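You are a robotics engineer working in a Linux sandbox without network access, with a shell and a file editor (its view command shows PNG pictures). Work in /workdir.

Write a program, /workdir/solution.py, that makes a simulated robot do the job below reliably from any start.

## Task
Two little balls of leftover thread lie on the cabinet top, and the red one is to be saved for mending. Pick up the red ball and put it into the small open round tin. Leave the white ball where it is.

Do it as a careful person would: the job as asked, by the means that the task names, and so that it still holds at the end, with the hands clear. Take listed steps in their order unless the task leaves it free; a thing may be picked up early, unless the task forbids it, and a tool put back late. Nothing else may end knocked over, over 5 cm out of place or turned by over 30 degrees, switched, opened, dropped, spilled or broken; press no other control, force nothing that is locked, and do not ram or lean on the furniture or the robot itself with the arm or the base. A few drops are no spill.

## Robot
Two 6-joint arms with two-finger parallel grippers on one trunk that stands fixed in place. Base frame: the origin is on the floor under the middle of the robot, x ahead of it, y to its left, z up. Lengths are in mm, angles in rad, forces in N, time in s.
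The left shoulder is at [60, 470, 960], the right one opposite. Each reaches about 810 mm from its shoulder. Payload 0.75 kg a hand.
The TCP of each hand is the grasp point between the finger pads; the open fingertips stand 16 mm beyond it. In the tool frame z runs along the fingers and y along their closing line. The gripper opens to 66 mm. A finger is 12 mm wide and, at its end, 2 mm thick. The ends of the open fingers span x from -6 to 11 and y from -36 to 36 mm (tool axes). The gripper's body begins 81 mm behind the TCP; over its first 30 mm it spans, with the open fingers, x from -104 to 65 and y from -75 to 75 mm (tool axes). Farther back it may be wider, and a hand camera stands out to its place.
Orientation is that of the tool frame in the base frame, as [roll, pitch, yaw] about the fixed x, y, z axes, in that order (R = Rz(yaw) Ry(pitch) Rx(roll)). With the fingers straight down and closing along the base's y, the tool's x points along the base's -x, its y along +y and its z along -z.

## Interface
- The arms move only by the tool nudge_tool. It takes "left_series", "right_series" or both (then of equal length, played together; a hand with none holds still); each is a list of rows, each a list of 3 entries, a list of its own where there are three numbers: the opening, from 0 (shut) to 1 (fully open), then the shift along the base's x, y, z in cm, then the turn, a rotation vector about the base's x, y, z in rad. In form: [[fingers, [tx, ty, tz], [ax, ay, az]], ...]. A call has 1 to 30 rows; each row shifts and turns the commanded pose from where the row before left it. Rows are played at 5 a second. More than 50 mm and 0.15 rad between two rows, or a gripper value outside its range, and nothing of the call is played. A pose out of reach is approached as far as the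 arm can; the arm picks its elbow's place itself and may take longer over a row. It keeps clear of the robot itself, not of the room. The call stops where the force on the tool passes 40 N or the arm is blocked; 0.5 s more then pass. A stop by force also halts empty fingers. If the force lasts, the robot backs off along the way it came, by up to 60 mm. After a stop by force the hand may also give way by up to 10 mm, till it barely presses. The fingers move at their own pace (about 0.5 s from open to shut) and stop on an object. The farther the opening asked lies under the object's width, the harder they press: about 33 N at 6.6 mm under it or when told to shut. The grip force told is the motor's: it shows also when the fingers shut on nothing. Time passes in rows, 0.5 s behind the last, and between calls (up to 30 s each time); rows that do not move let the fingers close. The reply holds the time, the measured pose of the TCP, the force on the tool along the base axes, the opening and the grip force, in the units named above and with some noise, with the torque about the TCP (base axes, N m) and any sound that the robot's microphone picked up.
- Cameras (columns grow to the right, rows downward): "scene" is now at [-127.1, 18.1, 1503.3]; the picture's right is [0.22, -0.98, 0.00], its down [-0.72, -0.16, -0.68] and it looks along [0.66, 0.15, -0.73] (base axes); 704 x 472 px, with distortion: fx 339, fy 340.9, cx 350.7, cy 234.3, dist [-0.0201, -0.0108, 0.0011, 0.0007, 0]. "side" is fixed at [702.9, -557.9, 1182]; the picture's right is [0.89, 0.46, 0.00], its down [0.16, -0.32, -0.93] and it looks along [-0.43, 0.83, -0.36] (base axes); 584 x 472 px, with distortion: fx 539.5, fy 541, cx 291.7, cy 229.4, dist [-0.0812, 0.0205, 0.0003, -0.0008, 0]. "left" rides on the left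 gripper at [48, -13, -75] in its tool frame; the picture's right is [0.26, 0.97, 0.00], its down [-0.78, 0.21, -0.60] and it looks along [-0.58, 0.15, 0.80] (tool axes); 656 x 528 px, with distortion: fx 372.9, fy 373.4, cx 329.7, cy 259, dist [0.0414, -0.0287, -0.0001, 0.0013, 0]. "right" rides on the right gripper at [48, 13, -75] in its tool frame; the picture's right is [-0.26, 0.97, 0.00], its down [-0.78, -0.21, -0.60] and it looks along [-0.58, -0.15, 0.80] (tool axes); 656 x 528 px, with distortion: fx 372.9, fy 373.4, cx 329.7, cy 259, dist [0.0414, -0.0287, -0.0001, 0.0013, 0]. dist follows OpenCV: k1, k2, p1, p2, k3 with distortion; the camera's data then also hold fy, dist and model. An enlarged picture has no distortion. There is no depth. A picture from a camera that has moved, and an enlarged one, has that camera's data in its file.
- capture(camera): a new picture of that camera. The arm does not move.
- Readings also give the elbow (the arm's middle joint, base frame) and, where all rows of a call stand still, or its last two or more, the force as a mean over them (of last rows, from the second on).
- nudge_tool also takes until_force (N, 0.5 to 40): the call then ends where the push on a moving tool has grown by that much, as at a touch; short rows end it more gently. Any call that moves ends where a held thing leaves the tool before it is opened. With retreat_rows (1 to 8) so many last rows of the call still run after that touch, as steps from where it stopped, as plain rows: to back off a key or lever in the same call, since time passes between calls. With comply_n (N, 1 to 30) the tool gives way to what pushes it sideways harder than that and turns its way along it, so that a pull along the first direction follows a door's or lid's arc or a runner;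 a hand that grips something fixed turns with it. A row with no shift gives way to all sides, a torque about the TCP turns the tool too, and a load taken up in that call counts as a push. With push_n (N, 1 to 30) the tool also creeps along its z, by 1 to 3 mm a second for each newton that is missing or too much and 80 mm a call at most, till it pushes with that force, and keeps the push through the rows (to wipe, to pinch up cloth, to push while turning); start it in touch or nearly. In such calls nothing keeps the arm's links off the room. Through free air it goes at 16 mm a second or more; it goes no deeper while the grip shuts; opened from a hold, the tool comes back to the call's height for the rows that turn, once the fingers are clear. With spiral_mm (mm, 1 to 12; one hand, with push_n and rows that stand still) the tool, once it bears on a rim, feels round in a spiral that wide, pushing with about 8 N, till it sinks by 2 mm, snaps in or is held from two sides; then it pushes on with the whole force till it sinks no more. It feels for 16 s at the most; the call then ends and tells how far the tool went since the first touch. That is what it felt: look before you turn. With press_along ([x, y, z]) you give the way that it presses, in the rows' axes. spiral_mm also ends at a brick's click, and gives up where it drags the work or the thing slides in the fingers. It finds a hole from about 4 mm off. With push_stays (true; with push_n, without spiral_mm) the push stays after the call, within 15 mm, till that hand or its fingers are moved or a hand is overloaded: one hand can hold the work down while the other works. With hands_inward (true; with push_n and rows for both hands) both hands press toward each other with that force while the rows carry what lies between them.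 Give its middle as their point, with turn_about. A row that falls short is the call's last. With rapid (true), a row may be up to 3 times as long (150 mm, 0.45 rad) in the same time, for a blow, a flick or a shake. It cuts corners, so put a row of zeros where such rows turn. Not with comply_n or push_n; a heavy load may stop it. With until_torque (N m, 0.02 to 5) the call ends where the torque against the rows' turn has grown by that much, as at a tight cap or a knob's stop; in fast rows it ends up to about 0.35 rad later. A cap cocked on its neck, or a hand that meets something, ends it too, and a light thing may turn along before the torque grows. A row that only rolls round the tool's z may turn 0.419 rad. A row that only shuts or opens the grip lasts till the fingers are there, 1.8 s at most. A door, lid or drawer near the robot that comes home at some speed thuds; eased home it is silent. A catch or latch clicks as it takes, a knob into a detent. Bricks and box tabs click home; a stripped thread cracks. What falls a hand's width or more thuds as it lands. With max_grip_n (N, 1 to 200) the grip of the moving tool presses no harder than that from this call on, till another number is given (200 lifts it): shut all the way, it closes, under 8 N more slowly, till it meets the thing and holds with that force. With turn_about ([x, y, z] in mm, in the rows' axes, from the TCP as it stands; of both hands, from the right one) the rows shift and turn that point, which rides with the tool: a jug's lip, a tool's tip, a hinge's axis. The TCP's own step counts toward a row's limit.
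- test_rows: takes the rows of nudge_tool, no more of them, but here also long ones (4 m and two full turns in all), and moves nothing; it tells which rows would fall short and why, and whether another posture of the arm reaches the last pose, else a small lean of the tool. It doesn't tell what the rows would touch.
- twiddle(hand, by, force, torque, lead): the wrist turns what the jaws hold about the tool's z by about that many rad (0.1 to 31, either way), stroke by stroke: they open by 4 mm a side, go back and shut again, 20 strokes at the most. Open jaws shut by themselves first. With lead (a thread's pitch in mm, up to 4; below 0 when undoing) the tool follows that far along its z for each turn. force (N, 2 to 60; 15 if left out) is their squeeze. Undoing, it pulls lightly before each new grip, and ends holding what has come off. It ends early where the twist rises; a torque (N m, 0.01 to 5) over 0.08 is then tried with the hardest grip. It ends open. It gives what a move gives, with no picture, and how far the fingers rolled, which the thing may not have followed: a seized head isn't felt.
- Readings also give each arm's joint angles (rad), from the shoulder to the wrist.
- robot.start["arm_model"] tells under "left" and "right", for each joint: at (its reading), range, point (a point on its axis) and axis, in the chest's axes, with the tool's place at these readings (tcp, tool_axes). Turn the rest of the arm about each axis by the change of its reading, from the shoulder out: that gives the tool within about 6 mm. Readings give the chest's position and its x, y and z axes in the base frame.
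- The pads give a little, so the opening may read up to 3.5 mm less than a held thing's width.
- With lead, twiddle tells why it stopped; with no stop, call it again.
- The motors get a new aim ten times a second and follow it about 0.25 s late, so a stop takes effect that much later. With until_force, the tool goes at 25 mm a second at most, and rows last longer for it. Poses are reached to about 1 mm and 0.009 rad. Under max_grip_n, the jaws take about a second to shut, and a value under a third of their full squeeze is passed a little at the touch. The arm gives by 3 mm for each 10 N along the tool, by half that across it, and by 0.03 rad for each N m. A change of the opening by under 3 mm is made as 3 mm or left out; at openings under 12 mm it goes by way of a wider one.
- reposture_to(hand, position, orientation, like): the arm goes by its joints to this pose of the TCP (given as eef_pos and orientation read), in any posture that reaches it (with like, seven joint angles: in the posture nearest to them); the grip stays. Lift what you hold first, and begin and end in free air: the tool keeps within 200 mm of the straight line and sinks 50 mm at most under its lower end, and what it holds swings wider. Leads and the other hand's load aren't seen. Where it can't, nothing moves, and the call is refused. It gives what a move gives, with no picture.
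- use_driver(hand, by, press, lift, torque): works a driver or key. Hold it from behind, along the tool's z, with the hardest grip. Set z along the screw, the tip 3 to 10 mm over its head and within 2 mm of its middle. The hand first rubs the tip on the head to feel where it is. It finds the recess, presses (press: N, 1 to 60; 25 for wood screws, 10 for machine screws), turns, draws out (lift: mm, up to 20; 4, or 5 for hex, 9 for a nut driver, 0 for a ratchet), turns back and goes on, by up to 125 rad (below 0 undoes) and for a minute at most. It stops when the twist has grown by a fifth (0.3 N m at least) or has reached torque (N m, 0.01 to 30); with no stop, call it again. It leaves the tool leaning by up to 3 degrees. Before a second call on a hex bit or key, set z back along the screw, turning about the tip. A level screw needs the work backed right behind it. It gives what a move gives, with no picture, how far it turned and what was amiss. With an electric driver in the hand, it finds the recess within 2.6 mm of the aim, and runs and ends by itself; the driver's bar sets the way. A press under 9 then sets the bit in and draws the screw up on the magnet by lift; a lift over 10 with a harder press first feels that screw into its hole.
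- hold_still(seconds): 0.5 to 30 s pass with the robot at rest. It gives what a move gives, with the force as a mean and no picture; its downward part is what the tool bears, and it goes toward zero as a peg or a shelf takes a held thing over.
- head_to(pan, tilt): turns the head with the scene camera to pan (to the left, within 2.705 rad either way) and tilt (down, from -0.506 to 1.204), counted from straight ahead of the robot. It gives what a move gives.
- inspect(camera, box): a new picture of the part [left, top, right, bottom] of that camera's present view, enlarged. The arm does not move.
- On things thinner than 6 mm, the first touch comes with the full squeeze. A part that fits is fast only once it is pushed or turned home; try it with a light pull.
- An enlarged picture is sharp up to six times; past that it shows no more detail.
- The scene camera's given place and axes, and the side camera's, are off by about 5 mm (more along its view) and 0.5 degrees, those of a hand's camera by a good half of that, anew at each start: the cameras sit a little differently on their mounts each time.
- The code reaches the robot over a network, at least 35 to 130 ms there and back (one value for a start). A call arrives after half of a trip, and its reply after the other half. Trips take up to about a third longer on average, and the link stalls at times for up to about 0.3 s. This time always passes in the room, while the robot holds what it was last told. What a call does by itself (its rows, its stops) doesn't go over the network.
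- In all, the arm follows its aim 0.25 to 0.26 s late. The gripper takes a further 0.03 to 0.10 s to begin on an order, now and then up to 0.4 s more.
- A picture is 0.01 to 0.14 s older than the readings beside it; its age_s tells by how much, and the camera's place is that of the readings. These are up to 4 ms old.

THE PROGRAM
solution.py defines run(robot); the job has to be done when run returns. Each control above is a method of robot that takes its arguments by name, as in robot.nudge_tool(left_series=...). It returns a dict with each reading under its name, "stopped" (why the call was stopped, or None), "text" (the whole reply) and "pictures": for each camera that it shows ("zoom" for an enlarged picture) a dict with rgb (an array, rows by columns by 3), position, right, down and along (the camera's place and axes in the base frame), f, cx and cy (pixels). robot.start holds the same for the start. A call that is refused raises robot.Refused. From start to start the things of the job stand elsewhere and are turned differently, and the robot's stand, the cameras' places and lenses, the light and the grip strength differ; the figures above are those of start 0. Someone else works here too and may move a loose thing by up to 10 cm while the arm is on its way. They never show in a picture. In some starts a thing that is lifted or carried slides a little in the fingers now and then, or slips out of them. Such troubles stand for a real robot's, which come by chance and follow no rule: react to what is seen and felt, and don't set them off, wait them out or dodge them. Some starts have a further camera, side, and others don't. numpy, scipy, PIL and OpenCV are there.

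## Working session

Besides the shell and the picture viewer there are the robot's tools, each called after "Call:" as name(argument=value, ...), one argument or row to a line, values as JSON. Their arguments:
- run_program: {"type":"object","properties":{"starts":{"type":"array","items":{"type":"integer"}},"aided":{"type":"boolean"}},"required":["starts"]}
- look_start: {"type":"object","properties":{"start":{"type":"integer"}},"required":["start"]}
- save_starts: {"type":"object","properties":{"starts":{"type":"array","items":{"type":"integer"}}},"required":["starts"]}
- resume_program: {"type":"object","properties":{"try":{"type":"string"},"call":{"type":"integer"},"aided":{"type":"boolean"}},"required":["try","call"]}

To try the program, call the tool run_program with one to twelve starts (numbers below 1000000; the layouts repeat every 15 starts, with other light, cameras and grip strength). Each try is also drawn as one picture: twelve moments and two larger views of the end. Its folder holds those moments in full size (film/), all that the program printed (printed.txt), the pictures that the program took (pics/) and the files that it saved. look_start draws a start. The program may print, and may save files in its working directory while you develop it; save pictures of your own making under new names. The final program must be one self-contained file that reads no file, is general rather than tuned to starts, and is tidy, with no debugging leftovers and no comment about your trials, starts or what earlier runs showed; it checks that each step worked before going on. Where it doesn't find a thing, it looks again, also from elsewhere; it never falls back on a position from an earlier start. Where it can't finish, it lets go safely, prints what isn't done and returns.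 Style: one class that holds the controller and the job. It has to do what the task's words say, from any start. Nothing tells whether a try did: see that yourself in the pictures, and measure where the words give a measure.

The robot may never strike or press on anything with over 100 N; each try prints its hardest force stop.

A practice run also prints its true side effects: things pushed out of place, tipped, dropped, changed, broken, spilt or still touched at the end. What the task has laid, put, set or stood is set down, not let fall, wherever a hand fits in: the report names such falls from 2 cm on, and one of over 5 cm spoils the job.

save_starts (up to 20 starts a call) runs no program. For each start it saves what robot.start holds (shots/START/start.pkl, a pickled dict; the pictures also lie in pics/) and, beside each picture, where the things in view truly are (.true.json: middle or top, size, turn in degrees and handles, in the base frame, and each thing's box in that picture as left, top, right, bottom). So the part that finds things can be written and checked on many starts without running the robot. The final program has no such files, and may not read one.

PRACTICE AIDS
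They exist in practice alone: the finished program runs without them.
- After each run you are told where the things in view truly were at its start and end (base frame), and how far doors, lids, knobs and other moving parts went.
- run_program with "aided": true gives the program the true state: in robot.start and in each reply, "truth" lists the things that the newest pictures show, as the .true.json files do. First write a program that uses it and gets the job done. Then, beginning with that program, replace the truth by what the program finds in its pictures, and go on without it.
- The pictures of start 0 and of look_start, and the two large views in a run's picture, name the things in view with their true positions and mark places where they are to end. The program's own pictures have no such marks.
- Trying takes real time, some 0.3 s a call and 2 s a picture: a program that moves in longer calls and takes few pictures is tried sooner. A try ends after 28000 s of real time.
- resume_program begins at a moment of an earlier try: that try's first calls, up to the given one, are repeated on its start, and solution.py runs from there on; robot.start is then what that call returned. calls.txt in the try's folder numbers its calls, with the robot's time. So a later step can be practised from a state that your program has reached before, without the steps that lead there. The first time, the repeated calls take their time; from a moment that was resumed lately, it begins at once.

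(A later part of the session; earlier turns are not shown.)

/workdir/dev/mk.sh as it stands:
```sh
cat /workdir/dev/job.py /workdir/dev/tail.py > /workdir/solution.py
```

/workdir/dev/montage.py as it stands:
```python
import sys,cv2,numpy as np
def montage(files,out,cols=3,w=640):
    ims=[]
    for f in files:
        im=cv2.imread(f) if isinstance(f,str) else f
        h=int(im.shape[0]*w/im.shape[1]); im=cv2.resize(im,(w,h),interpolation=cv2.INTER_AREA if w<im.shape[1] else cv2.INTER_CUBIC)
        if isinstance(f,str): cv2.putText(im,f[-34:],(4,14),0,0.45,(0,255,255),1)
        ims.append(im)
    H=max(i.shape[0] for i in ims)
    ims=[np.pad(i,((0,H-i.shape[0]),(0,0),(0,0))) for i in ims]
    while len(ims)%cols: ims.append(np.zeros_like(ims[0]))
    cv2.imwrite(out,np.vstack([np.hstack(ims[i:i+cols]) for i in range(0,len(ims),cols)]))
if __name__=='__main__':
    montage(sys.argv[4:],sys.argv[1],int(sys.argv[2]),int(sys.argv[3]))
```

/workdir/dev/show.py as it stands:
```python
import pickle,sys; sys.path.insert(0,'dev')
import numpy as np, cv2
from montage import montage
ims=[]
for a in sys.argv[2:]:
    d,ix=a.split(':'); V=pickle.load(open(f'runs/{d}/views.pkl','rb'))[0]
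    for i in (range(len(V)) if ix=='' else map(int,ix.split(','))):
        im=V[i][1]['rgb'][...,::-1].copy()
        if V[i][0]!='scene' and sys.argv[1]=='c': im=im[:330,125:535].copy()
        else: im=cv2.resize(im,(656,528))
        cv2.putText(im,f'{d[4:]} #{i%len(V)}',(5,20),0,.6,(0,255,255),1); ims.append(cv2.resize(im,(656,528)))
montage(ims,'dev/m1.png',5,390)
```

View /workdir/dev/m1.png

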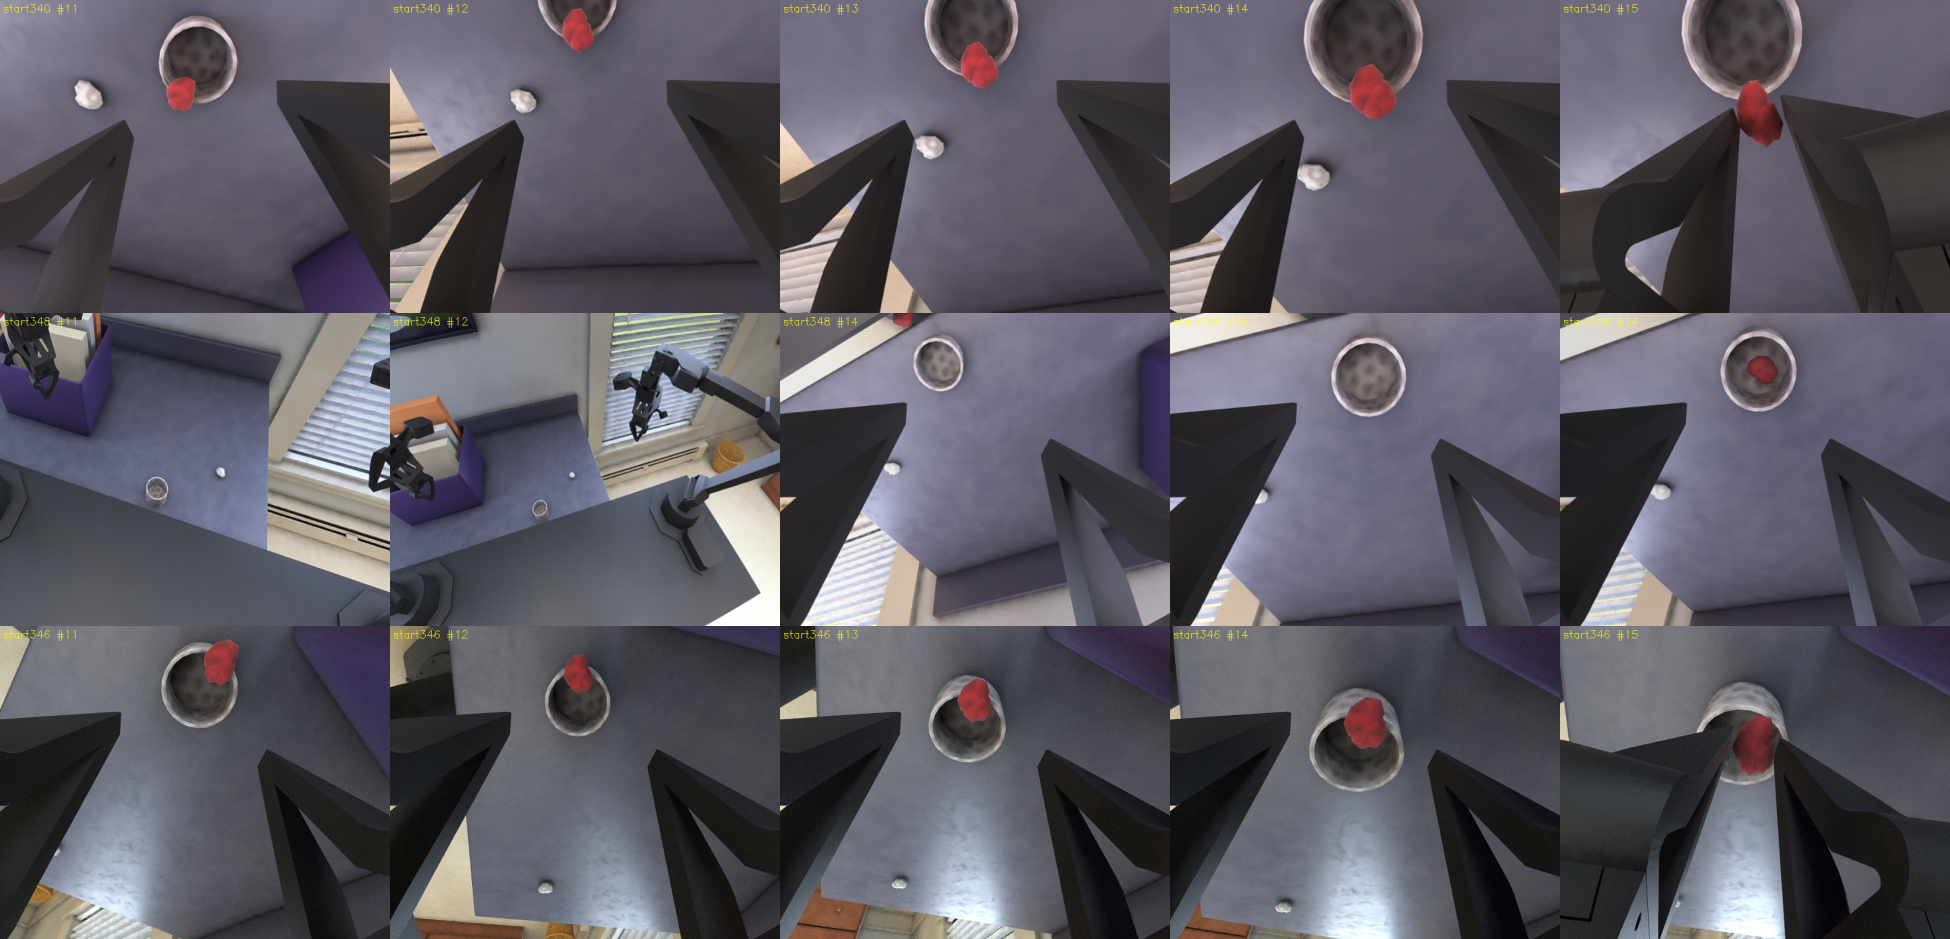

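```bash
cd /workdir && cp dev/job.py dev/job_v017.py && cp dev/job.py solution.py && python3 -m py_compile solution.py && wc -l solution.py && awk 'length>112' solution.py; grep -n -i "open(\|pickle\|truth\|debug\|trial\|start [0-9]" solution.py; python3 - <<'P'
import ast,re
s=open('/workdir/solution.py').read(); t=ast.parse(s)
names=[n.id for a in t.body if isinstance(a,ast.Assign) for x in a.targets for n in ast.walk(x) if isinstance(n,ast.Name)]
names+=[f.name for c in t.body if isinstance(c,ast.ClassDef) for f in c.body if isinstance(f,ast.FunctionDef)]
print('unused:',[n for n in names if len(re.findall(r'\b'+n+r'\b',s))<2])
for f in ast.walk(t):
    if isinstance(f,ast.FunctionDef):
        st={n.id for n in ast.walk(f) if isinstance(n,ast.Name) and isinstance(n.ctx,ast.Store)}|{a.arg for a in f.args.args}
        ld={n.id for n in ast.walk(f) if isinstance(n,ast.Name) and isinstance(n.ctx,ast.Load)}
        if st-ld-{'_'}: print(f.name,st-ld-{'_'})
P
sed -n '560,775p' solution.py
```

```text
763 solution.py
unused: ['__init__']
find_tin {'tally'}
        """Take the lead off the aim, so that no joint is on the point of moving on."""
        angles = self.joints(hand) + self.belief[SLOTS[hand]]
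        trail, self.trail[hand] = self.trail[hand], np.zeros(6)
        self.follow(hand, [angles + trail, angles])

    def settle(self, hand, place, tool, tolerance=3.5):
        """Come slowly along the fingers to a pose, unless they are held up. Returns the distance left."""
        self.move(hand, place - 8 * tool[:, 2], tool, stride=8)
        for most_to_go in (16, 7):
            miss = place - self.pose(hand)[0]
            if np.linalg.norm(miss) < tolerance or miss @ tool[:, 2] > most_to_go:
                break
            self.move(hand, place, tool, stride=4)
            self.relax(hand)
        return np.linalg.norm(place - self.pose(hand)[0])

    def set_fingers(self, hand, opening):
        self.opening[hand] = float(min(opening, 1))
        self.play(hand, [[self.opening[hand], [0, 0, 0], [0, 0, 0]]] * 4, max_grip_n=GRIP_FORCE)

    def holds(self, hand):
        return self.opening[hand] == 0 and self.gap(hand) > BALL_HEIGHT / 2

    def back_out(self, hand, height):
        """Draw back along the fingers till their tips are that high over the top."""
        for _ in range(3):
            place, tool = self.pose(hand)
            rise = self.top + height - (place + tool @ TIP)[2]
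            if rise < 10:
                return
            self.move(hand, place + tool[:, 2] * rise / tool[2, 2], tool, stride=12)
        raise RuntimeError(f"the {hand} hand did not come up")

    def park(self, hand):
        """Take a hand off the top and out of the head camera's view. What it holds is set down first."""
        parked, tool = PARK * [1, SIDES[hand], 1], self.gate(hand)[1]
        if np.linalg.norm(self.pose(hand)[0] - parked) < 60:
            return
        if self.holds(hand):
            self.set_down(hand)
        self.back_out(hand, LOOKOUT)
        self.opening[hand] = 1.0
        aside = max(SIDES[hand] * self.pose(hand)[0][1], GATE[1])
        self.move(hand, np.array([GATE[0], SIDES[hand] * aside, GATE[2]]), tool)
        self.move(hand, parked, tool)

    def go_out(self, hand):
        self.move(hand, *self.gate(hand))
        self.look(hand)

    def hover(self, hand, thing, standoff, spot=None):
        """Go to a pose that far back along the fingers from the goal. Returns the tool's axes."""
        cost, tool = self.choose_tool(hand, thing, self.pose(hand), standoff, spot)
        if np.isinf(cost):
            raise RuntimeError(f"the {hand} hand has no free way to the {thing}")
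        self.move(hand, self.goal(thing, tool, spot) - standoff * tool[:, 2], tool)
        return tool

    def line_up(self, hand, thing, stages):
        """Come down on a thing by stages of (standoff, tolerance), with a look at each."""
        stage, tool = 0, None
        for _ in range(12):
            (standoff, tolerance), aimed = stages[stage], self.spot(thing)
            if stage < len(stages) - 1:
                tool = self.hover(hand, thing, standoff)
            else:
                self.move(hand, self.goal(thing, tool) - standoff * tool[:, 2], tool, stride=10)
            if thing == "tin" and not self.holds(hand):
                raise RuntimeError("the ball has slipped out of the fingers")
            if not self.sights(hand, thing):
                self.back_out(hand, LOOKOUT)
                if not self.sights(hand, thing):
                    raise RuntimeError(f"the {thing} is not where it was")
                stage = 0
            elif np.linalg.norm(self.spot(thing) - aimed) > 25:
                self.back_out(hand, CARRY_HEIGHT)
                stage = 0
            elif np.linalg.norm(((self.goal(thing, tool) - self.pose(hand)[0]) @ tool)[:2]) < tolerance:
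                stage += 1
                if stage == len(stages):
                    return tool
        raise RuntimeError(f"the {hand} hand did not get in line with the {thing}")

    # ---------------------------------------------------------------- the job

    def survey(self):
        """Look over the top with the arms aside, then from other places if a thing doesn't show."""
        for hand in SIDES:
            self.park(hand)
        self.found, self.ball_on_rim = set(), False
        for pan in (0, 0.3, -0.3):
            self.readings = self.robot.head_to(pan=pan, tilt=HEAD_TILT)
            self.map_box(self.look("scene"))
            if self.found == set(HEIGHTS):
                return
        for hand in SIDES:
            self.go_out(hand)
            self.park(hand)
            if self.found == set(HEIGHTS):
                return

    def check_tin(self, hand):
        """Look into the tin from above, which also calibrates the arm. True if the red ball lies in it."""
        for _ in range(3):
            aimed = self.spot("tin")
            self.hover(hand, "tin", LOOKOUT)
            view = self.look(hand)
            if "tin" not in view["found"]:
                break
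            if np.linalg.norm(self.spot("tin") - aimed) < 25:
                inside, on_rim = self.red_at_tin(view)
                self.ball_on_rim = on_rim
                return inside and not on_rim
        raise RuntimeError("the tin is not where it was")

    def pick_up(self, hand):
        tool = self.line_up(hand, "ball", ((LOOKOUT, 25), (65, 10), (28, 5)))
        self.opening[hand] = 0.75
        lower = min(self.height_doubt(hand), GRASP_CLEARANCE)
        if self.settle(hand, self.goal("ball", tool) - [0, 0, lower], tool) > 7:
            raise RuntimeError("the fingers did not get down round the ball")
        self.set_fingers(hand, 0)
        if self.gap(hand) > 2 * BALL_RADIUS:  # stalled short of the ball: ease the tips off the top
            self.move(hand, self.pose(hand)[0] + [0, 0, 2], tool)
            self.set_fingers(hand, 0)
        if not self.holds(hand):
            raise RuntimeError("the fingers shut on nothing")
        self.ball_on_rim = False
        self.back_out(hand, CARRY_HEIGHT)
        if not (self.holds(hand) and self.red_in_fingers(self.photograph(hand))):
            raise RuntimeError("the red ball did not come up with the fingers")

    def put_in_tin(self, hand):
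        wide = max(self.gap(hand) + RELEASE, LEAST_RELEASE_GAP)
        self.insertion = np.interp(wide, FITTING_GAPS, FITTING_DEPTHS)
        tool = self.line_up(hand, "tin", ((self.insertion + 36, 8), (self.insertion + 12, 5)))
        if self.settle(hand, self.goal("tin", tool), tool) > 9:
            raise RuntimeError("the fingers did not get into the tin")
        for _ in range(3):
            self.set_fingers(hand, wide / FULL_GAP)
            parted = self.gap(hand) > wide - 1.5
            self.set_fingers(hand, (self.gap(hand) - 3.5) / FULL_GAP)  # off the wall, or the tin may come along
            if parted:
                break
            self.move(hand, self.pose(hand)[0] - 4 * tool[:, 2], tool)
        self.back_out(hand, CARRY_HEIGHT)
        if self.red_in_fingers(self.photograph(hand)):
            self.set_fingers(hand, 0)
            raise RuntimeError("the ball did not leave the fingers")
        self.opening[hand] = 1.0
        self.back_out(hand, LOOKOUT)

    def set_down(self, hand):
        """Lay the held ball on the top, where either arm can take it up again."""
        self.back_out(hand, CARRY_HEIGHT)
        self.hover(hand, "ball", CARRY_HEIGHT, self.free_spot())
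        self.sights(hand, "tin")
        spot = self.free_spot()
        tool = self.hover(hand, "ball", CARRY_HEIGHT, spot)
        if self.holds(hand):
            self.settle(hand, self.goal("ball", tool, spot) + [0, 0, 2], tool, tolerance=6)
            self.set_fingers(hand, 0.75)

    def attempt(self):
        """One go at the job, from empty hands. True once the red ball is seen lying in the tin."""
        self.survey()
        if "tin" not in self.found:
            raise RuntimeError("the tin was not found")
        costs = {hand: (self.cost(hand, "tin"), self.cost(hand, "ball") if "ball" in self.found else 0)
                 for hand in SIDES}
        hand = min(SIDES, key=lambda side: costs[side][0] + min(
            costs[side][1], min(cost[1] for cost in costs.values()) + HANDOVER_COST, 100))
        self.go_out(hand)
        if self.check_tin(hand):
            return True
        if "ball" not in self.found:
            raise RuntimeError("the red ball was not found")
        helper, = set(SIDES) - {hand}
        if self.cost(hand, "ball") > self.cost(helper, "ball") + HANDOVER_COST:
            self.park(hand)
            self.go_out(helper)
            self.pick_up(helper)
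            self.set_down(helper)
            return False
        self.pick_up(hand)
        self.put_in_tin(hand)
        return self.check_tin(hand)

    def safely(self, step, *arguments):
        try:
            return step(*arguments)
        except (RuntimeError, self.robot.Refused) as trouble:
            print(f"Setback: {trouble}.")
            return False

    def run(self):
        done = any(self.safely(self.attempt) for _ in range(ROUNDS))
        for hand in SIDES:
            self.safely(self.park, hand)
        print("Done: the red ball lies in the tin." if done else "Not done: the red ball is not in the tin.")


def run(robot):
    ThreadSaver(robot).run()
```

Call:
run_program(
  starts=[4500,7201,9302,12003,15004,21005,33006,45007,60008,75009,90010,105011],
)

```text
start 4500: the program ran to its end; ended at 56 s after 39 calls; force stops 0; side effects: none; picture: runs/018_start4500/film.png
truly, at the start (base frame, mm): thread tangle middle [562.0, -55.0, 779.0], turned 164.0 degrees; snap tin top [565.0, 150.0, 776.0], turned 10.0 degrees; snap tin middle [565.0, 150.0, 792.0], turned 10.0 degrees
truly, at the end (base frame, mm): thread tangle middle [559.0, 156.0, 783.0], turned 174.0 degrees; snap tin top [566.0, 151.0, 776.0], turned 9.0 degrees; pattern binder middle [550.0, 460.0, 903.0], turned -90.0 degrees; pattern binder middle [600.0, 460.0, 913.0], turned -90.0 degrees; file box middle [570.0, 460.0, 872.0], turned -90.0 degrees
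Done: the red ball lies in the tin.

start 7201: the program ran to its end; ended at 55 s after 39 calls; force stops 0; side effects: none; picture: runs/018_start7201/film.png
truly, at the start (base frame, mm): thread tangle middle [426.0, 54.0, 779.0], turned -162.0 degrees; snap tin top [427.0, 229.0, 776.0], turned -49.0 degrees; thread tangle middle [433.0, -110.0, 779.0], turned -90.0 degrees; snap tin middle [427.0, 229.0, 792.0], turned -49.0 degrees; pattern binder middle [550.0, 460.0, 903.0], turned -90.0 degrees; pattern binder middle [600.0, 460.0, 913.0], turned -90.0 degrees; file box middle [570.0, 460.0, 872.0], turned -90.0 degrees; pattern binder middle [650.0, 460.0, 948.0], turned -90.0 degrees
truly, at the end (base frame, mm): thread tangle middle [424.0, 234.0, 783.0], turned 180.0 degrees; snap tin top [427.0, 229.0, 776.0], turned -49.0 degrees; snap tin middle [427.0, 229.0, 792.0], turned -49.0 degrees; pattern binder middle [550.0, 460.0, 903.0], turned -90.0 degrees; thread tangle middle [433.0, -110.0, 779.0], turned -90.0 degrees; pattern binder middle [600.0, 460.0, 913.0], turned -90.0 degrees; file box middle [570.0, 460.0, 872.0], turned -90.0 degrees
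truly, parts that move: right credenza door turns from 0 (shut) to 105 (open) degrees: 0 at the start, 0 to 0 on the way, 0 at the end
Done: the red ball lies in the tin.

start 9302: the program ran to its end; ended at 56 s after 39 calls; force stops 0; side effects: none; picture: runs/018_start9302/film.png
truly, at the start (base frame, mm): thread tangle middle [427.0, -112.0, 779.0], turned 171.0 degrees; snap tin top [505.0, -151.0, 776.0], turned -102.0 degrees; snap tin middle [505.0, -151.0, 792.0], turned -102.0 degrees; thread tangle middle [580.0, -279.0, 779.0], turned -90.0 degrees; pattern binder middle [500.0, 410.0, 903.0], turned -90.0 degrees
truly, at the end (base frame, mm): thread tangle middle [506.0, -155.0, 783.0], turned 109.0 degrees; snap tin top [507.0, -152.0, 776.0], turned -103.0 degrees; pattern binder middle [500.0, 410.0, 903.0], turned -90.0 degrees; pattern binder middle [550.0, 410.0, 913.0], turned -90.0 degrees; file box middle [520.0, 410.0, 872.0], turned -90.0 degrees; pattern binder middle [600.0, 410.0, 948.0], turned -90.0 degrees; snap tin middle [507.0, -152.0, 792.0], turned -103.0 degrees
truly, parts that move: right credenza door turns from 0 (shut) to 105 (open) degrees: 0 at the start, 0 to 0 on the way, 0 at the end
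Done: the red ball lies in the tin.

start 12003: the program ran to its end; ended at 57 s after 39 calls; force stops 0; side effects: none; picture: runs/018_start12003/film.png
truly, at the start (base frame, mm): thread tangle middle [300.0, -155.0, 779.0], turned 39.0 degrees; snap tin top [247.0, 57.0, 776.0], turned 142.0 degrees; snap tin middle [247.0, 57.0, 792.0], turned 142.0 degrees; thread tangle middle [366.0, -110.0, 779.0], turned -90.0 degrees; pattern binder middle [450.0, 460.0, 903.0], turned -90.0 degrees; pattern binder middle [500.0, 460.0, 913.0], turned -90.0 degrees; file box middle [470.0, 460.0, 872.0], turned -90.0 degrees; pattern binder middle [550.0, 460.0, 948.0], turned -90.0 degrees
truly, at the end (base frame, mm): thread tangle middle [242.0, 54.0, 783.0], turned 93.0 degrees; snap tin top [247.0, 57.0, 776.0], turned 142.0 degrees; pattern binder middle [450.0, 460.0, 903.0], turned -90.0 degrees; pattern binder middle [500.0, 460.0, 913.0], turned -90.0 degrees; file box middle [470.0, 460.0, 872.0], turned -90.0 degrees; pattern binder middle [550.0, 460.0, 948.0], turned -90.0 degrees; thread tangle middle [366.0, -110.0, 779.0], turned -90.0 degrees; snap tin middle [247.0, 57.0, 792.0], turned 142.0 degrees
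Done: the red ball lies in the tin.

start 15004: the program ran to its end; ended at 56 s after 39 calls; force stops 0; side effects: none; picture: runs/018_start15004/film.png
truly, at the start (base frame, mm): thread tangle middle [329.0, -99.0, 779.0], turned -116.0 degrees; snap tin top [416.0, -60.0, 776.0], turned -33.0 degrees; snap tin middle [416.0, -60.0, 792.0], turned -33.0 degrees; thread tangle middle [530.0, -222.0, 779.0], turned -90.0 degrees; pattern binder middle [450.0, 410.0, 903.0], turned -90.0 degrees; pattern binder middle [500.0, 410.0, 913.0], turned -90.0 degrees
truly, at the end (base frame, mm): thread tangle middle [417.0, -59.0, 783.0], turned -84.0 degrees; snap tin top [416.0, -60.0, 776.0], turned -33.0 degrees; pattern binder middle [450.0, 410.0, 903.0], turned -90.0 degrees; pattern binder middle [500.0, 410.0, 913.0], turned -90.0 degrees; file box middle [470.0, 410.0, 872.0], turned -90.0 degrees; pattern binder middle [550.0, 410.0, 948.0], turned -90.0 degrees; thread tangle middle [530.0, -222.0, 779.0], turned -90.0 degrees; snap tin middle [416.0, -60.0, 792.0], turned -33.0 degrees
Done: the red ball lies in the tin.

start 21005: the program ran to its end; ended at 54 s after 39 calls; force stops 0; side effects: none; picture: runs/018_start21005/film.png
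truly, at the start (base frame, mm): thread tangle middle [426.0, -166.0, 779.0], turned -9.0 degrees; snap tin top [432.0, -71.0, 776.0], turned 42.0 degrees; thread tangle middle [580.0, -237.0, 779.0], turned -90.0 degrees; snap tin middle [432.0, -71.0, 792.0], turned 42.0 degrees
truly, at the end (base frame, mm): thread tangle middle [431.0, -72.0, 783.0], turned -36.0 degrees; snap tin top [432.0, -71.0, 776.0], turned 42.0 degrees; pattern binder middle [500.0, 460.0, 903.0], turned -90.0 degrees; pattern binder middle [550.0, 460.0, 913.0], turned -90.0 degrees; file box middle [520.0, 460.0, 872.0], turned -90.0 degrees; pattern binder middle [600.0, 460.0, 948.0], turned -90.0 degrees; snap tin middle [432.0, -71.0, 792.0], turned 42.0 degrees
truly, parts that move: right credenza door turns from 0 (shut) to 105 (open) degrees: 0 at the start, 0 to 0 on the way, 0 at the end
Done: the red ball lies in the tin.

start 33006: the program ran to its end; ended at 54 s after 41 calls; force stops 0; side effects: none; picture: runs/018_start33006/film.png
truly, at the start (base frame, mm): thread tangle middle [248.0, -11.0, 779.0], turned 110.0 degrees; snap tin top [349.0, -24.0, 776.0], turned 39.0 degrees; snap tin middle [349.0, -24.0, 792.0], turned 39.0 degrees; thread tangle middle [383.0, -160.0, 779.0], turned -90.0 degrees; pattern binder middle [450.0, 410.0, 903.0], turned -90.0 degrees; pattern binder middle [500.0, 410.0, 913.0], turned -90.0 degrees; file box middle [470.0, 410.0, 872.0], turned -90.0 degrees; pattern binder middle [550.0, 410.0, 948.0], turned -90.0 degrees
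truly, at the end (base frame, mm): thread tangle middle [347.0, -26.0, 783.0], turned 116.0 degrees; snap tin top [349.0, -24.0, 776.0], turned 39.0 degrees; pattern binder middle [450.0, 410.0, 903.0], turned -90.0 degrees; pattern binder middle [500.0, 410.0, 913.0], turned -90.0 degrees; file box middle [470.0, 410.0, 872.0], turned -90.0 degrees; pattern binder middle [550.0, 410.0, 948.0], turned -90.0 degrees; thread tangle middle [383.0, -160.0, 779.0], turned -90.0 degrees; snap tin middle [349.0, -24.0, 792.0], turned 39.0 degrees
Done: the red ball lies in the tin.

start 45007: the program ran to its end; ended at 58 s after 39 calls; force stops 0; side effects: none; picture: runs/018_start45007/film.png
truly, at the start (base frame, mm): thread tangle middle [539.0, 108.0, 779.0], turned -13.0 degrees; snap tin top [405.0, 235.0, 776.0], turned -81.0 degrees; pattern binder middle [550.0, 460.0, 903.0], turned -90.0 degrees; snap tin middle [405.0, 235.0, 792.0], turned -81.0 degrees; pattern binder middle [600.0, 460.0, 913.0], turned -90.0 degrees; pattern binder middle [650.0, 460.0, 948.0], turned -90.0 degrees; file box middle [570.0, 460.0, 872.0], turned -90.0 degrees; thread tangle middle [630.0, 18.0, 779.0], turned -90.0 degrees
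truly, at the end (base frame, mm): thread tangle middle [404.0, 241.0, 783.0], turned -11.0 degrees; snap tin top [405.0, 235.0, 776.0], turned -81.0 degrees; snap tin middle [405.0, 235.0, 792.0], turned -81.0 degrees; pattern binder middle [550.0, 460.0, 903.0], turned -90.0 degrees; pattern binder middle [600.0, 460.0, 913.0], turned -90.0 degrees; file box middle [570.0, 460.0, 872.0], turned -90.0 degrees
truly, parts that move: right credenza door turns from 0 (shut) to 105 (open) degrees: 0 at the start, 0 to 0 on the way, 0 at the end
Done: the red ball lies in the tin.

start 60008: the program ran to its end; ended at 75 s after 48 calls; force stops 0; side effects: none; picture: runs/018_start60008/film.png
truly, at the start (base frame, mm): thread tangle middle [297.0, -128.0, 779.0], turned 108.0 degrees; snap tin top [363.0, 103.0, 776.0], turned -158.0 degrees; snap tin middle [363.0, 103.0, 792.0], turned -158.0 degrees; pattern binder middle [500.0, 410.0, 903.0], turned -90.0 degrees; pattern binder middle [550.0, 410.0, 913.0], turned -90.0 degrees; file box middle [520.0, 410.0, 872.0], turned -90.0 degrees; thread tangle middle [533.0, -160.0, 779.0], turned -90.0 degrees; pattern binder middle [600.0, 410.0, 948.0], turned -90.0 degrees
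truly, at the end (base frame, mm): thread tangle middle [354.0, 87.0, 783.0], turned 116.0 degrees; snap tin top [359.0, 95.0, 776.0], turned -160.0 degrees; pattern binder middle [500.0, 410.0, 903.0], turned -90.0 degrees; pattern binder middle [550.0, 410.0, 913.0], turned -90.0 degrees; file box middle [520.0, 410.0, 872.0], turned -90.0 degrees; snap tin middle [359.0, 95.0, 792.0], turned -160.0 degrees; pattern binder middle [600.0, 410.0, 948.0], turned -90.0 degrees
truly, parts that move: right credenza door turns from 0 (shut) to 105 (open) degrees: 0 at the start, 0 to 0 on the way, 0 at the end
Done: the red ball lies in the tin.

start 75009: the program ran to its end; ended at 57 s after 39 calls; force stops 0; side effects: none; picture: runs/018_start75009/film.png
truly, at the start (base frame, mm): thread tangle middle [508.0, -190.0, 779.0], turned -141.0 degrees; snap tin top [450.0, -124.0, 776.0], turned -11.0 degrees; snap tin middle [450.0, -124.0, 792.0], turned -11.0 degrees; thread tangle middle [580.0, -261.0, 779.0], turned -90.0 degrees; pattern binder middle [500.0, 410.0, 903.0], turned -90.0 degrees
truly, at the end (base frame, mm): thread tangle middle [448.0, -126.0, 783.0], turned -82.0 degrees; snap tin top [450.0, -124.0, 776.0], turned -11.0 degrees; pattern binder middle [500.0, 410.0, 903.0], turned -90.0 degrees; pattern binder middle [550.0, 410.0, 913.0], turned -90.0 degrees; file box middle [520.0, 410.0, 872.0], turned -90.0 degrees; pattern binder middle [600.0, 410.0, 948.0], turned -90.0 degrees; snap tin middle [450.0, -124.0, 792.0], turned -11.0 degrees
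truly, parts that move: right credenza door turns from 0 (shut) to 105 (open) degrees: 0 at the start, 0 to 0 on the way, 0 at the end
Done: the red ball lies in the tin.

start 90010: the program ran to its end; ended at 58 s after 41 calls; force stops 0; side effects: none; picture: runs/018_start90010/film.png
truly, at the start (base frame, mm): thread tangle middle [279.0, -126.0, 779.0], turned -125.0 degrees; snap tin top [387.0, -86.0, 776.0], turned 22.0 degrees; snap tin middle [387.0, -86.0, 792.0], turned 22.0 degrees; thread tangle middle [471.0, -160.0, 779.0], turned -90.0 degrees; pattern binder middle [500.0, 410.0, 903.0], turned -90.0 degrees; pattern binder middle [550.0, 410.0, 913.0], turned -90.0 degrees; file box middle [520.0, 410.0, 872.0], turned -90.0 degrees; pattern binder middle [600.0, 410.0, 948.0], turned -90.0 degrees
truly, at the end (base frame, mm): thread tangle middle [383.0, -89.0, 783.0], turned -82.0 degrees; snap tin top [387.0, -86.0, 776.0], turned 22.0 degrees; pattern binder middle [500.0, 410.0, 903.0], turned -90.0 degrees; pattern binder middle [550.0, 410.0, 913.0], turned -90.0 degrees; file box middle [520.0, 410.0, 872.0], turned -90.0 degrees; pattern binder middle [600.0, 410.0, 948.0], turned -90.0 degrees; snap tin middle [387.0, -86.0, 792.0], turned 22.0 degrees; thread tangle middle [471.0, -160.0, 779.0], turned -90.0 degrees
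truly, parts that move: right credenza door turns from 0 (shut) to 105 (open) degrees: 0 at the start, 0 to 0 on the way, 0 at the end
Done: the red ball lies in the tin.

start 105011: the program ran to its end; ended at 57 s after 39 calls; force stops 0; side effects: none; picture: runs/018_start105011/film.png
truly, at the start (base frame, mm): thread tangle middle [622.0, -150.0, 779.0], turned -90.0 degrees; snap tin top [528.0, -13.0, 776.0], turned -36.0 degrees; snap tin middle [528.0, -13.0, 792.0], turned -36.0 degrees; pattern binder middle [500.0, 360.0, 903.0], turned -90.0 degrees; pattern binder middle [550.0, 360.0, 913.0], turned -90.0 degrees; file box middle [520.0, 360.0, 872.0], turned -90.0 degrees; pattern binder middle [600.0, 360.0, 948.0], turned -90.0 degrees
truly, at the end (base frame, mm): thread tangle middle [535.0, -9.0, 783.0], turned -81.0 degrees; snap tin top [528.0, -13.0, 776.0], turned -36.0 degrees; pattern binder middle [500.0, 360.0, 903.0], turned -90.0 degrees; pattern binder middle [550.0, 360.0, 913.0], turned -90.0 degrees; file box middle [520.0, 360.0, 872.0], turned -90.0 degrees; pattern binder middle [600.0, 360.0, 948.0], turned -90.0 degrees
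Done: the red ball lies in the tin.
```

```bash
cd /workdir && cut -c1-220 runs/018_start60008/calls.txt; ls runs/018_start60008 runs/018_start60008/pics | head -60
```

```text
1 2.4 s nudge_tool
2 4.8 s nudge_tool
3 7.2 s nudge_tool
4 9.8 s nudge_tool
5 11.1 s head_to
6 11.2 s capture
7 11.3 s inspect
8 14.2 s nudge_tool
9 14.3 s capture
10 17.2 s nudge_tool
11 17.3 s capture
12 20.0 s nudge_tool
13 20.1 s capture
14 21.7 s nudge_tool
15 21.7 s capture
16 23.7 s nudge_tool
17 23.8 s capture
18 25.6 s nudge_tool
19 27.2 s nudge_tool
20 28.1 s nudge_tool
21 31.8 s nudge_tool
22 34.0 s nudge_tool
23 34.1 s capture
24 36.7 s nudge_tool
25 36.7 s capture
26 38.3 s nudge_tool
27 38.3 s capture
28 40.0 s nudge_tool
29 41.4 s nudge_tool
30 42.4 s nudge_tool
31 44.3 s nudge_tool
32 45.2 s nudge_tool
33 47.7 s nudge_tool
34 49.5 s nudge_tool
35 51.1 s nudge_tool
36 53.4 s nudge_tool
37 55.1 s nudge_tool
38 56.8 s nudge_tool
39 58.9 s nudge_tool
40 60.5 s nudge_tool
41 62.2 s nudge_tool
42 64.7 s nudge_tool
43 64.9 s capture
44 68.1 s nudge_tool
45 69.3 s nudge_tool
46 69.4 s capture
47 72.2 s nudge_tool
48 74.8 s nudge_tool
runs/018_start60008:
calls.txt
film
film.png
pics
printed.txt
solution.py

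runs/018_start60008/pics:
000_left.json
000_left.png
000_right.json
000_right.png
000_scene.json
000_scene.png
000_side.json
000_side.png
007_scene.json
007_scene.png
008_zoom.json
008_zoom.png
010_right.json
010_right.png
013_right.json
013_right.png
015_right.json
015_right.png
017_right.json
017_right.png
020_right.json
020_right.png
027_right.json
027_right.png
029_right.json
029_right.png
032_right.json
032_right.png
052_right.json
052_right.png
056_right.json
056_right.png
```

View /workdir/runs/018_start60008/film.png

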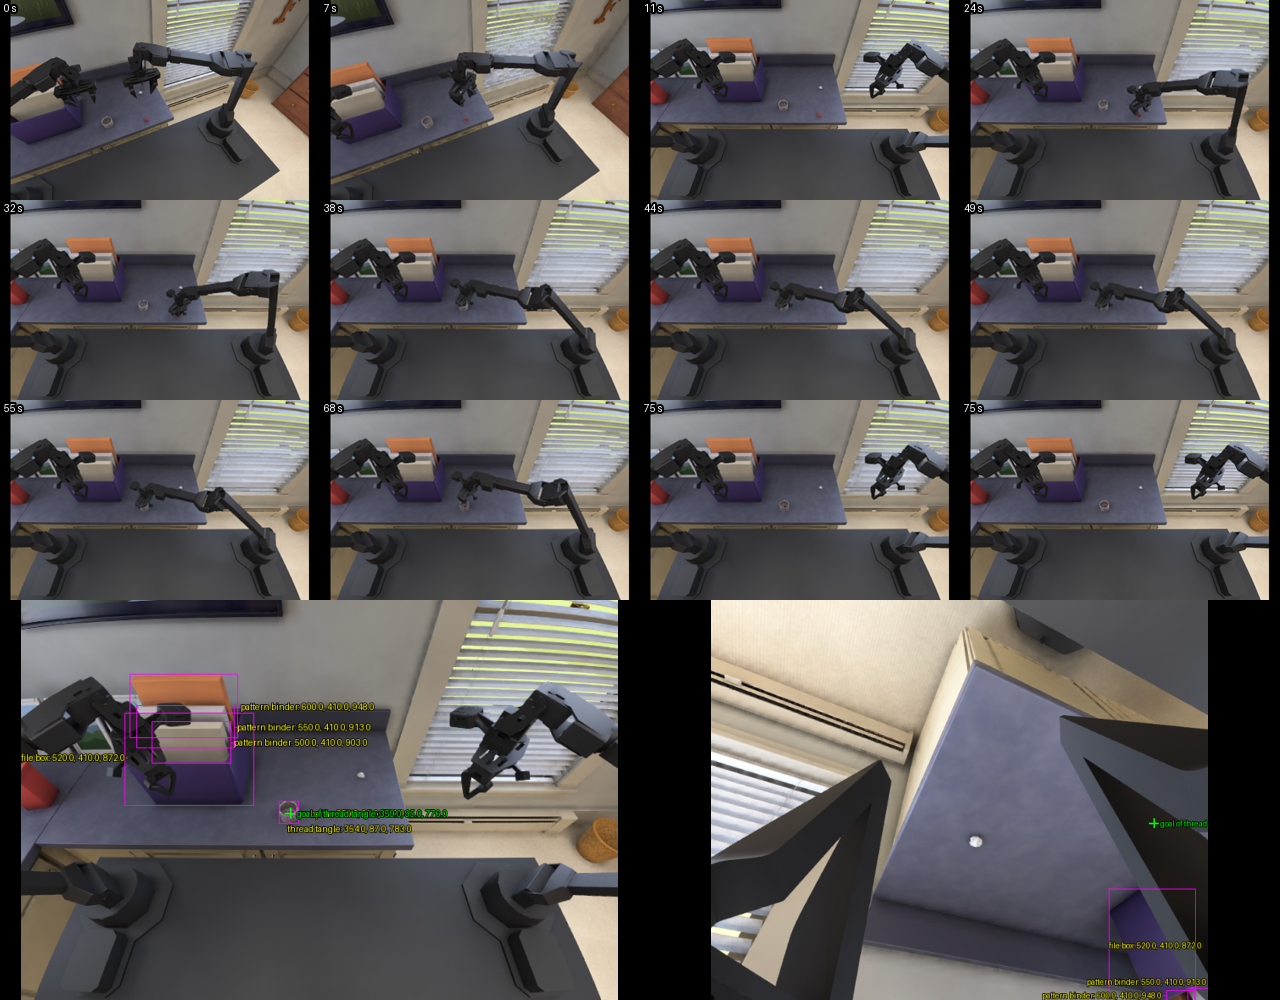

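```bash
cd /workdir && sh dev/mk.sh
```

```text
(no output)
```

Call:
run_program(
  starts=[60008],
)

```text
start 60008: the program ran to its end; ended at 58 s after 39 calls; force stops 0; side effects: none; picture: runs/019_start60008/film.png
truly, at the start (base frame, mm): thread tangle middle [297.0, -128.0, 779.0], turned 108.0 degrees; snap tin top [363.0, 103.0, 776.0], turned -158.0 degrees; snap tin middle [363.0, 103.0, 792.0], turned -158.0 degrees; pattern binder middle [500.0, 410.0, 903.0], turned -90.0 degrees; pattern binder middle [550.0, 410.0, 913.0], turned -90.0 degrees; file box middle [520.0, 410.0, 872.0], turned -90.0 degrees; thread tangle middle [533.0, -160.0, 779.0], turned -90.0 degrees; pattern binder middle [600.0, 410.0, 948.0], turned -90.0 degrees
truly, at the end (base frame, mm): thread tangle middle [369.0, 108.0, 783.0], turned 119.0 degrees; snap tin top [363.0, 103.0, 776.0], turned -158.0 degrees; pattern binder middle [500.0, 410.0, 903.0], turned -90.0 degrees; pattern binder middle [550.0, 410.0, 913.0], turned -90.0 degrees; file box middle [520.0, 410.0, 872.0], turned -90.0 degrees; snap tin middle [363.0, 103.0, 792.0], turned -158.0 degrees; pattern binder middle [600.0, 410.0, 948.0], turned -90.0 degrees
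truly, parts that move: right credenza door turns from 0 (shut) to 105 (open) degrees: 0 at the start, 0 to 0 on the way, 0 at the end
Done: the red ball lies in the tin.
```

```bash
cd /workdir && cp dev/job.py solution.py; sed -n '/red share/,$p' runs/019_start60008/log.txt | cut -c1-150; python3 dev/show.py c 019_start60008:7,8,9,10,11
```

```text
  34.2 red share 0.96
  36.9 move r [358.1  92.3 861.3] yaw 56 lean 20 d 222 err [  2.8  -1.8 -12.7] rot 15 gap 20.9 F [-13.7, -28.1, -0.4]
  36.9    see#8 right tin 23 w step 0.1   [366.3 104.5] top 771.2 hd 0.9 
  38.4 move r [362.7  99.  839. ] yaw 56 lean 20 d 13 err [-1.7 -0.4 -0.6] rot 5 gap 20.9 F [-12.3, -24.6, 1.6]
  38.4    see#9 right tin 26 w step 0.3   [366.2 104.2] top 771.1 hd 0.7 
  40.7 move r [366.7 105.  818.3] yaw 56 lean 20 d 22 err [-2.2  0.1 -1. ] rot 8 gap 19.4 F [-15.1, -29.3, 2.5]
  42.1 move r [368.2 107.3 810.8] yaw 56 lean 20 d 8 err [ 0.5 -1.6 -0.4] rot 3 gap 19.4 F [-15.3, -29.4, 1.4]
  43.1 settled [2.  0.1 2.8]
  45.3 fingers right 27.1 gap 27.5 force 0.1 tip h 26.2
  46.7 fingers right 24.0 gap 23.3 force 0.0 tip h 26.0
  48.5 move r [360.4  93.4 857.3] yaw 56 lean 20 d 47 err [-0.3  2.  -2.6] rot 5 gap 23.3 F [15.6, 28.8, -4.4]
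  48.5 red share 0.00
  51.4 move r [351.2  82.3 897.3] yaw 56 lean 20 d 45 err [3.  1.2 1.2] rot 3 gap 66.0 F [14.8, 27.7, -1.8]
  52.6 move r [347.3  76.  914.1] yaw 56 lean 20 d 19 err [-1.4  1.5  0.6] rot 5 gap 66.0 F [13.0, 25.3, -1.3]
  52.6    see#11 right tin 47 w step 0.1   [366.1 104.3] top 770.8 hd 0.7 
  52.6    see#11 right ball 1 w step 249.7 MOVED  [374.4 112.3] top 770.8 hd 0.7 nw 132
  55.5 move r [ 245 -100 1040] yaw 40 lean -0 d 240 err [ 2.9  3.5 11.5] rot 16 gap 66.0 F [7.7, 18.4, 4.4]
  58.1 move r [ 230 -330 1080] yaw 40 lean -0 d 236 err [-2.9 -0.9  8.6] rot 24 gap 66.0 F [7.9, 8.5, 6.3]
```

View /workdir/dev/m1.png

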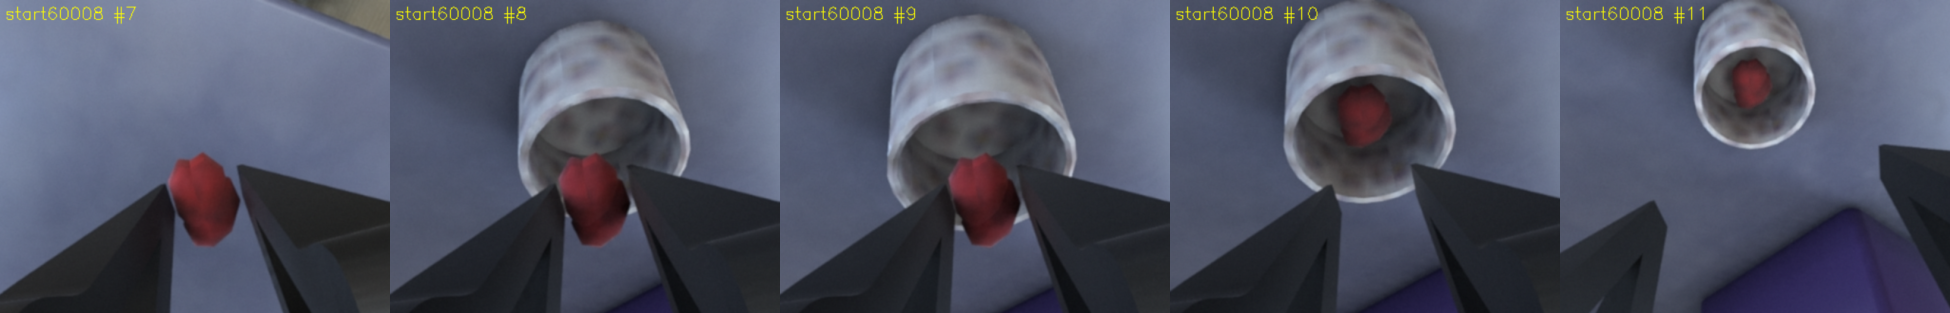

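```bash
cd /workdir/dev && python3 - <<'P'
import glob,re,numpy as np
np.set_printoptions(precision=1,suppress=True,linewidth=200)
def vec(s): return np.array(s.replace('[','').replace(']','').split(),float)
n=0
for d in sorted(sum((glob.glob(f'/workdir/runs/{p}_*') for p in ('015','016','017','019')),[])):
    L=open(d+'/log.txt').read().split('\n')
    for i,l in enumerate(L):
        if ' settled ' in l:
            n+=1
            s=vec(l.split('settled')[1]); k=i-1; errs=[]; tgt=None
            while ' move ' in L[k]:
                t=re.search(r'move . (\[.*?\])',L[k]).group(1); e=vec(re.search(r'err (\[.*?\])',L[k]).group(1))
                if tgt is None: tgt=t
                if t!=tgt: break
                errs.insert(0,(e,re.search(r' d (\d+)',L[k]).group(1))); k-=1
            if len(errs)>1: print(d[-8:],'tin' if vec(tgt)[2]>803 else 'ball',re.search(r'lean \S+',L[i-1]).group(0),*[f'd{b} {a}' for a,b in errs],'->',s,'|',L[i+1][7:])
print(n)
P
sed -n '/see#19/,$p' ../runs/015_start319/log.txt | cut -c1-140
```

```text
start315 ball lean 3 d8 [-0.9  2.2 -1.7] d4 [-0.3  1.  -2.7] -> [-0.4  1.  -1.4] | fingers left 0 gap 21.0 force 4.1 tip h 3.4
start317 tin lean -0 d7 [3.5 2.2 2.6] d6 [-2.2 -2.2 -2.9] -> [-1.9 -2.  -3. ] | fingers right 26.0 gap 26.2 force 0.1 tip h 19.8
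start319 tin lean 17 d10 [-0.2  0.6 -1.5] d8 [ 0.4  0.8 -4.7] -> [ 0.3  0.5 -4.6] | fingers left 28.1 gap 22.1 force 0.2 tip h 19.6
start323 tin lean 23 d8 [-0.3 -1.  -0.7] d4 [ 0.   1.3 -1.6] -> [ 0.1  0.8 -2. ] | fingers right 27.1 gap 27.0 force 0.1 tip h 22.6
start326 ball lean 17 d9 [2.2 1.3 3. ] d7 [-0.3 -0.6 -2.5] -> [-0.6 -0.8 -2.6] | fingers right 0 gap 20.3 force 3.4 tip h 1.9
start329 tin lean -0 d7 [1.4 2.8 3. ] d5 [-0.3 -0.3 -1.7] -> [-0.1  0.2 -1.9] | fingers right 26.2 gap 26.3 force 0.1 tip h 20.1
start340 ball lean -3 d9 [-0.9 -0.  -2.1] d4 [1.6 3.8 3.7] -> [2.8 3.6 3.4] | fingers right 0 gap 18.7 force 4.5 tip h 7.1
start349 tin lean -0 d7 [0.6 1.7 4. ] d4 [-2.1 -1.7 -3.1] -> [-2.  -1.8 -3.1] | fingers right 24.5 gap 23.8 force 0.1 tip h 18.9
start359 ball lean -0 d7 [1.9 1.9 1.6] d4 [-1.2 -0.2  0.3] -> [-1.3 -0.1  0.3] | fingers right 0 gap 20.4 force 4.5 tip h 3.8
60
  86.2    see#19 left tin 30 w step 0.2   [419.  -58.2] top 772.6 hd 0.8 
  87.9 move l [415.2 -54.5 840.6] yaw -44 lean 17 d 22 err [-0.2 -0.8  0.7] rot 6 gap 22.1 F [-16.5, 27.0, 1.3]
  87.9    see#20 left tin 28 w step 0.3   [418.7 -58. ] top 772.5 hd 0.6 
  89.6 move l [419.3 -58.6 820.3] yaw -44 lean 17 d 22 err [-2.4  0.1  0.9] rot 7 gap 22.1 F [-12.0, 19.0, 2.9]
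  91.1 move l [421.  -60.2 812.7] yaw -44 lean 17 d 10 err [-0.2  0.6 -1.5] rot 9 gap 22.1 F [-9.5, 11.7, 1.8]
  94.0 move l [421.  -60.2 812.7] yaw -44 lean 17 d 8 err [ 0.4  0.8 -4.7] rot 6 gap 21.1 F [1.1, -0.7, -4.0]
  94.9 settled [ 0.3  0.5 -4.6]
 101.1 fingers left 28.1 gap 22.1 force 0.2 tip h 19.6
 102.6 fingers left 18.6 gap 21.1 force 4.5 tip h 19.0
 103.8 move l [420.6 -59.2 811.6] yaw -44 lean 17 d 4 err [-0.9  2.  -3.8] rot 8 gap 21.1 F [21.6, -31.6, -4.4]
 105.7 fingers left 28.1 gap 24.9 force 0.1 tip h 20.8
 107.3 fingers left 21.4 gap 21.9 force 0.1 tip h 20.8
 108.4 move l [418.5 -56.5 813.4] yaw -44 lean 17 d 4 err [ 0.9 -0.7 -2.1] rot 5 gap 21.9 F [22.7, -31.1, -5.1]
 109.8 fingers left 28.1 gap 27.4 force 0.1 tip h 22.8
 111.3 fingers left 23.9 gap 24.4 force 0.1 tip h 22.6
 113.3 move l [408.5 -46.6 858.7] yaw -44 lean 17 d 50 err [ 0.2 -2.6 -0.8] rot 4 gap 24.4 F [19.7, -27.8, -2.6]
 113.3 red share 0.00
 115.3 move l [399.7 -40.7 898.7] yaw -44 lean 17 d 43 err [1.5 0.9 1.1] rot 3 gap 66.0 F [17.1, -25.9, -1.2]
 116.4 move l [397.8 -37.5 917.8] yaw -44 lean 17 d 18 err [-1.9 -0.4 -2.1] rot 11 gap 66.0 F [4.6, -7.1, -7.0]
 116.4    see#22 left tin 48 w step 4.9 MOVED  [416.1 -53.8] top 772.5 hd 0.6 
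 116.4    see#22 left ball 1 w step 124.3 MOVED  [426.8 -62.3] top 772.5 hd 0.6 nw 75
 119.3 move l [ 245  100 1040] yaw -40 lean -0 d 239 err [ 5.1 -4.3 15.4] rot 31 gap 66.0 F [9.7, -19.3, 5.3]
 121.8 move l [ 230  330 1080] yaw -40 lean -0 d 236 err [-5.3  2.   8.3] rot 18 gap 66.0 F [8.8, -8.4, 5.7]
```

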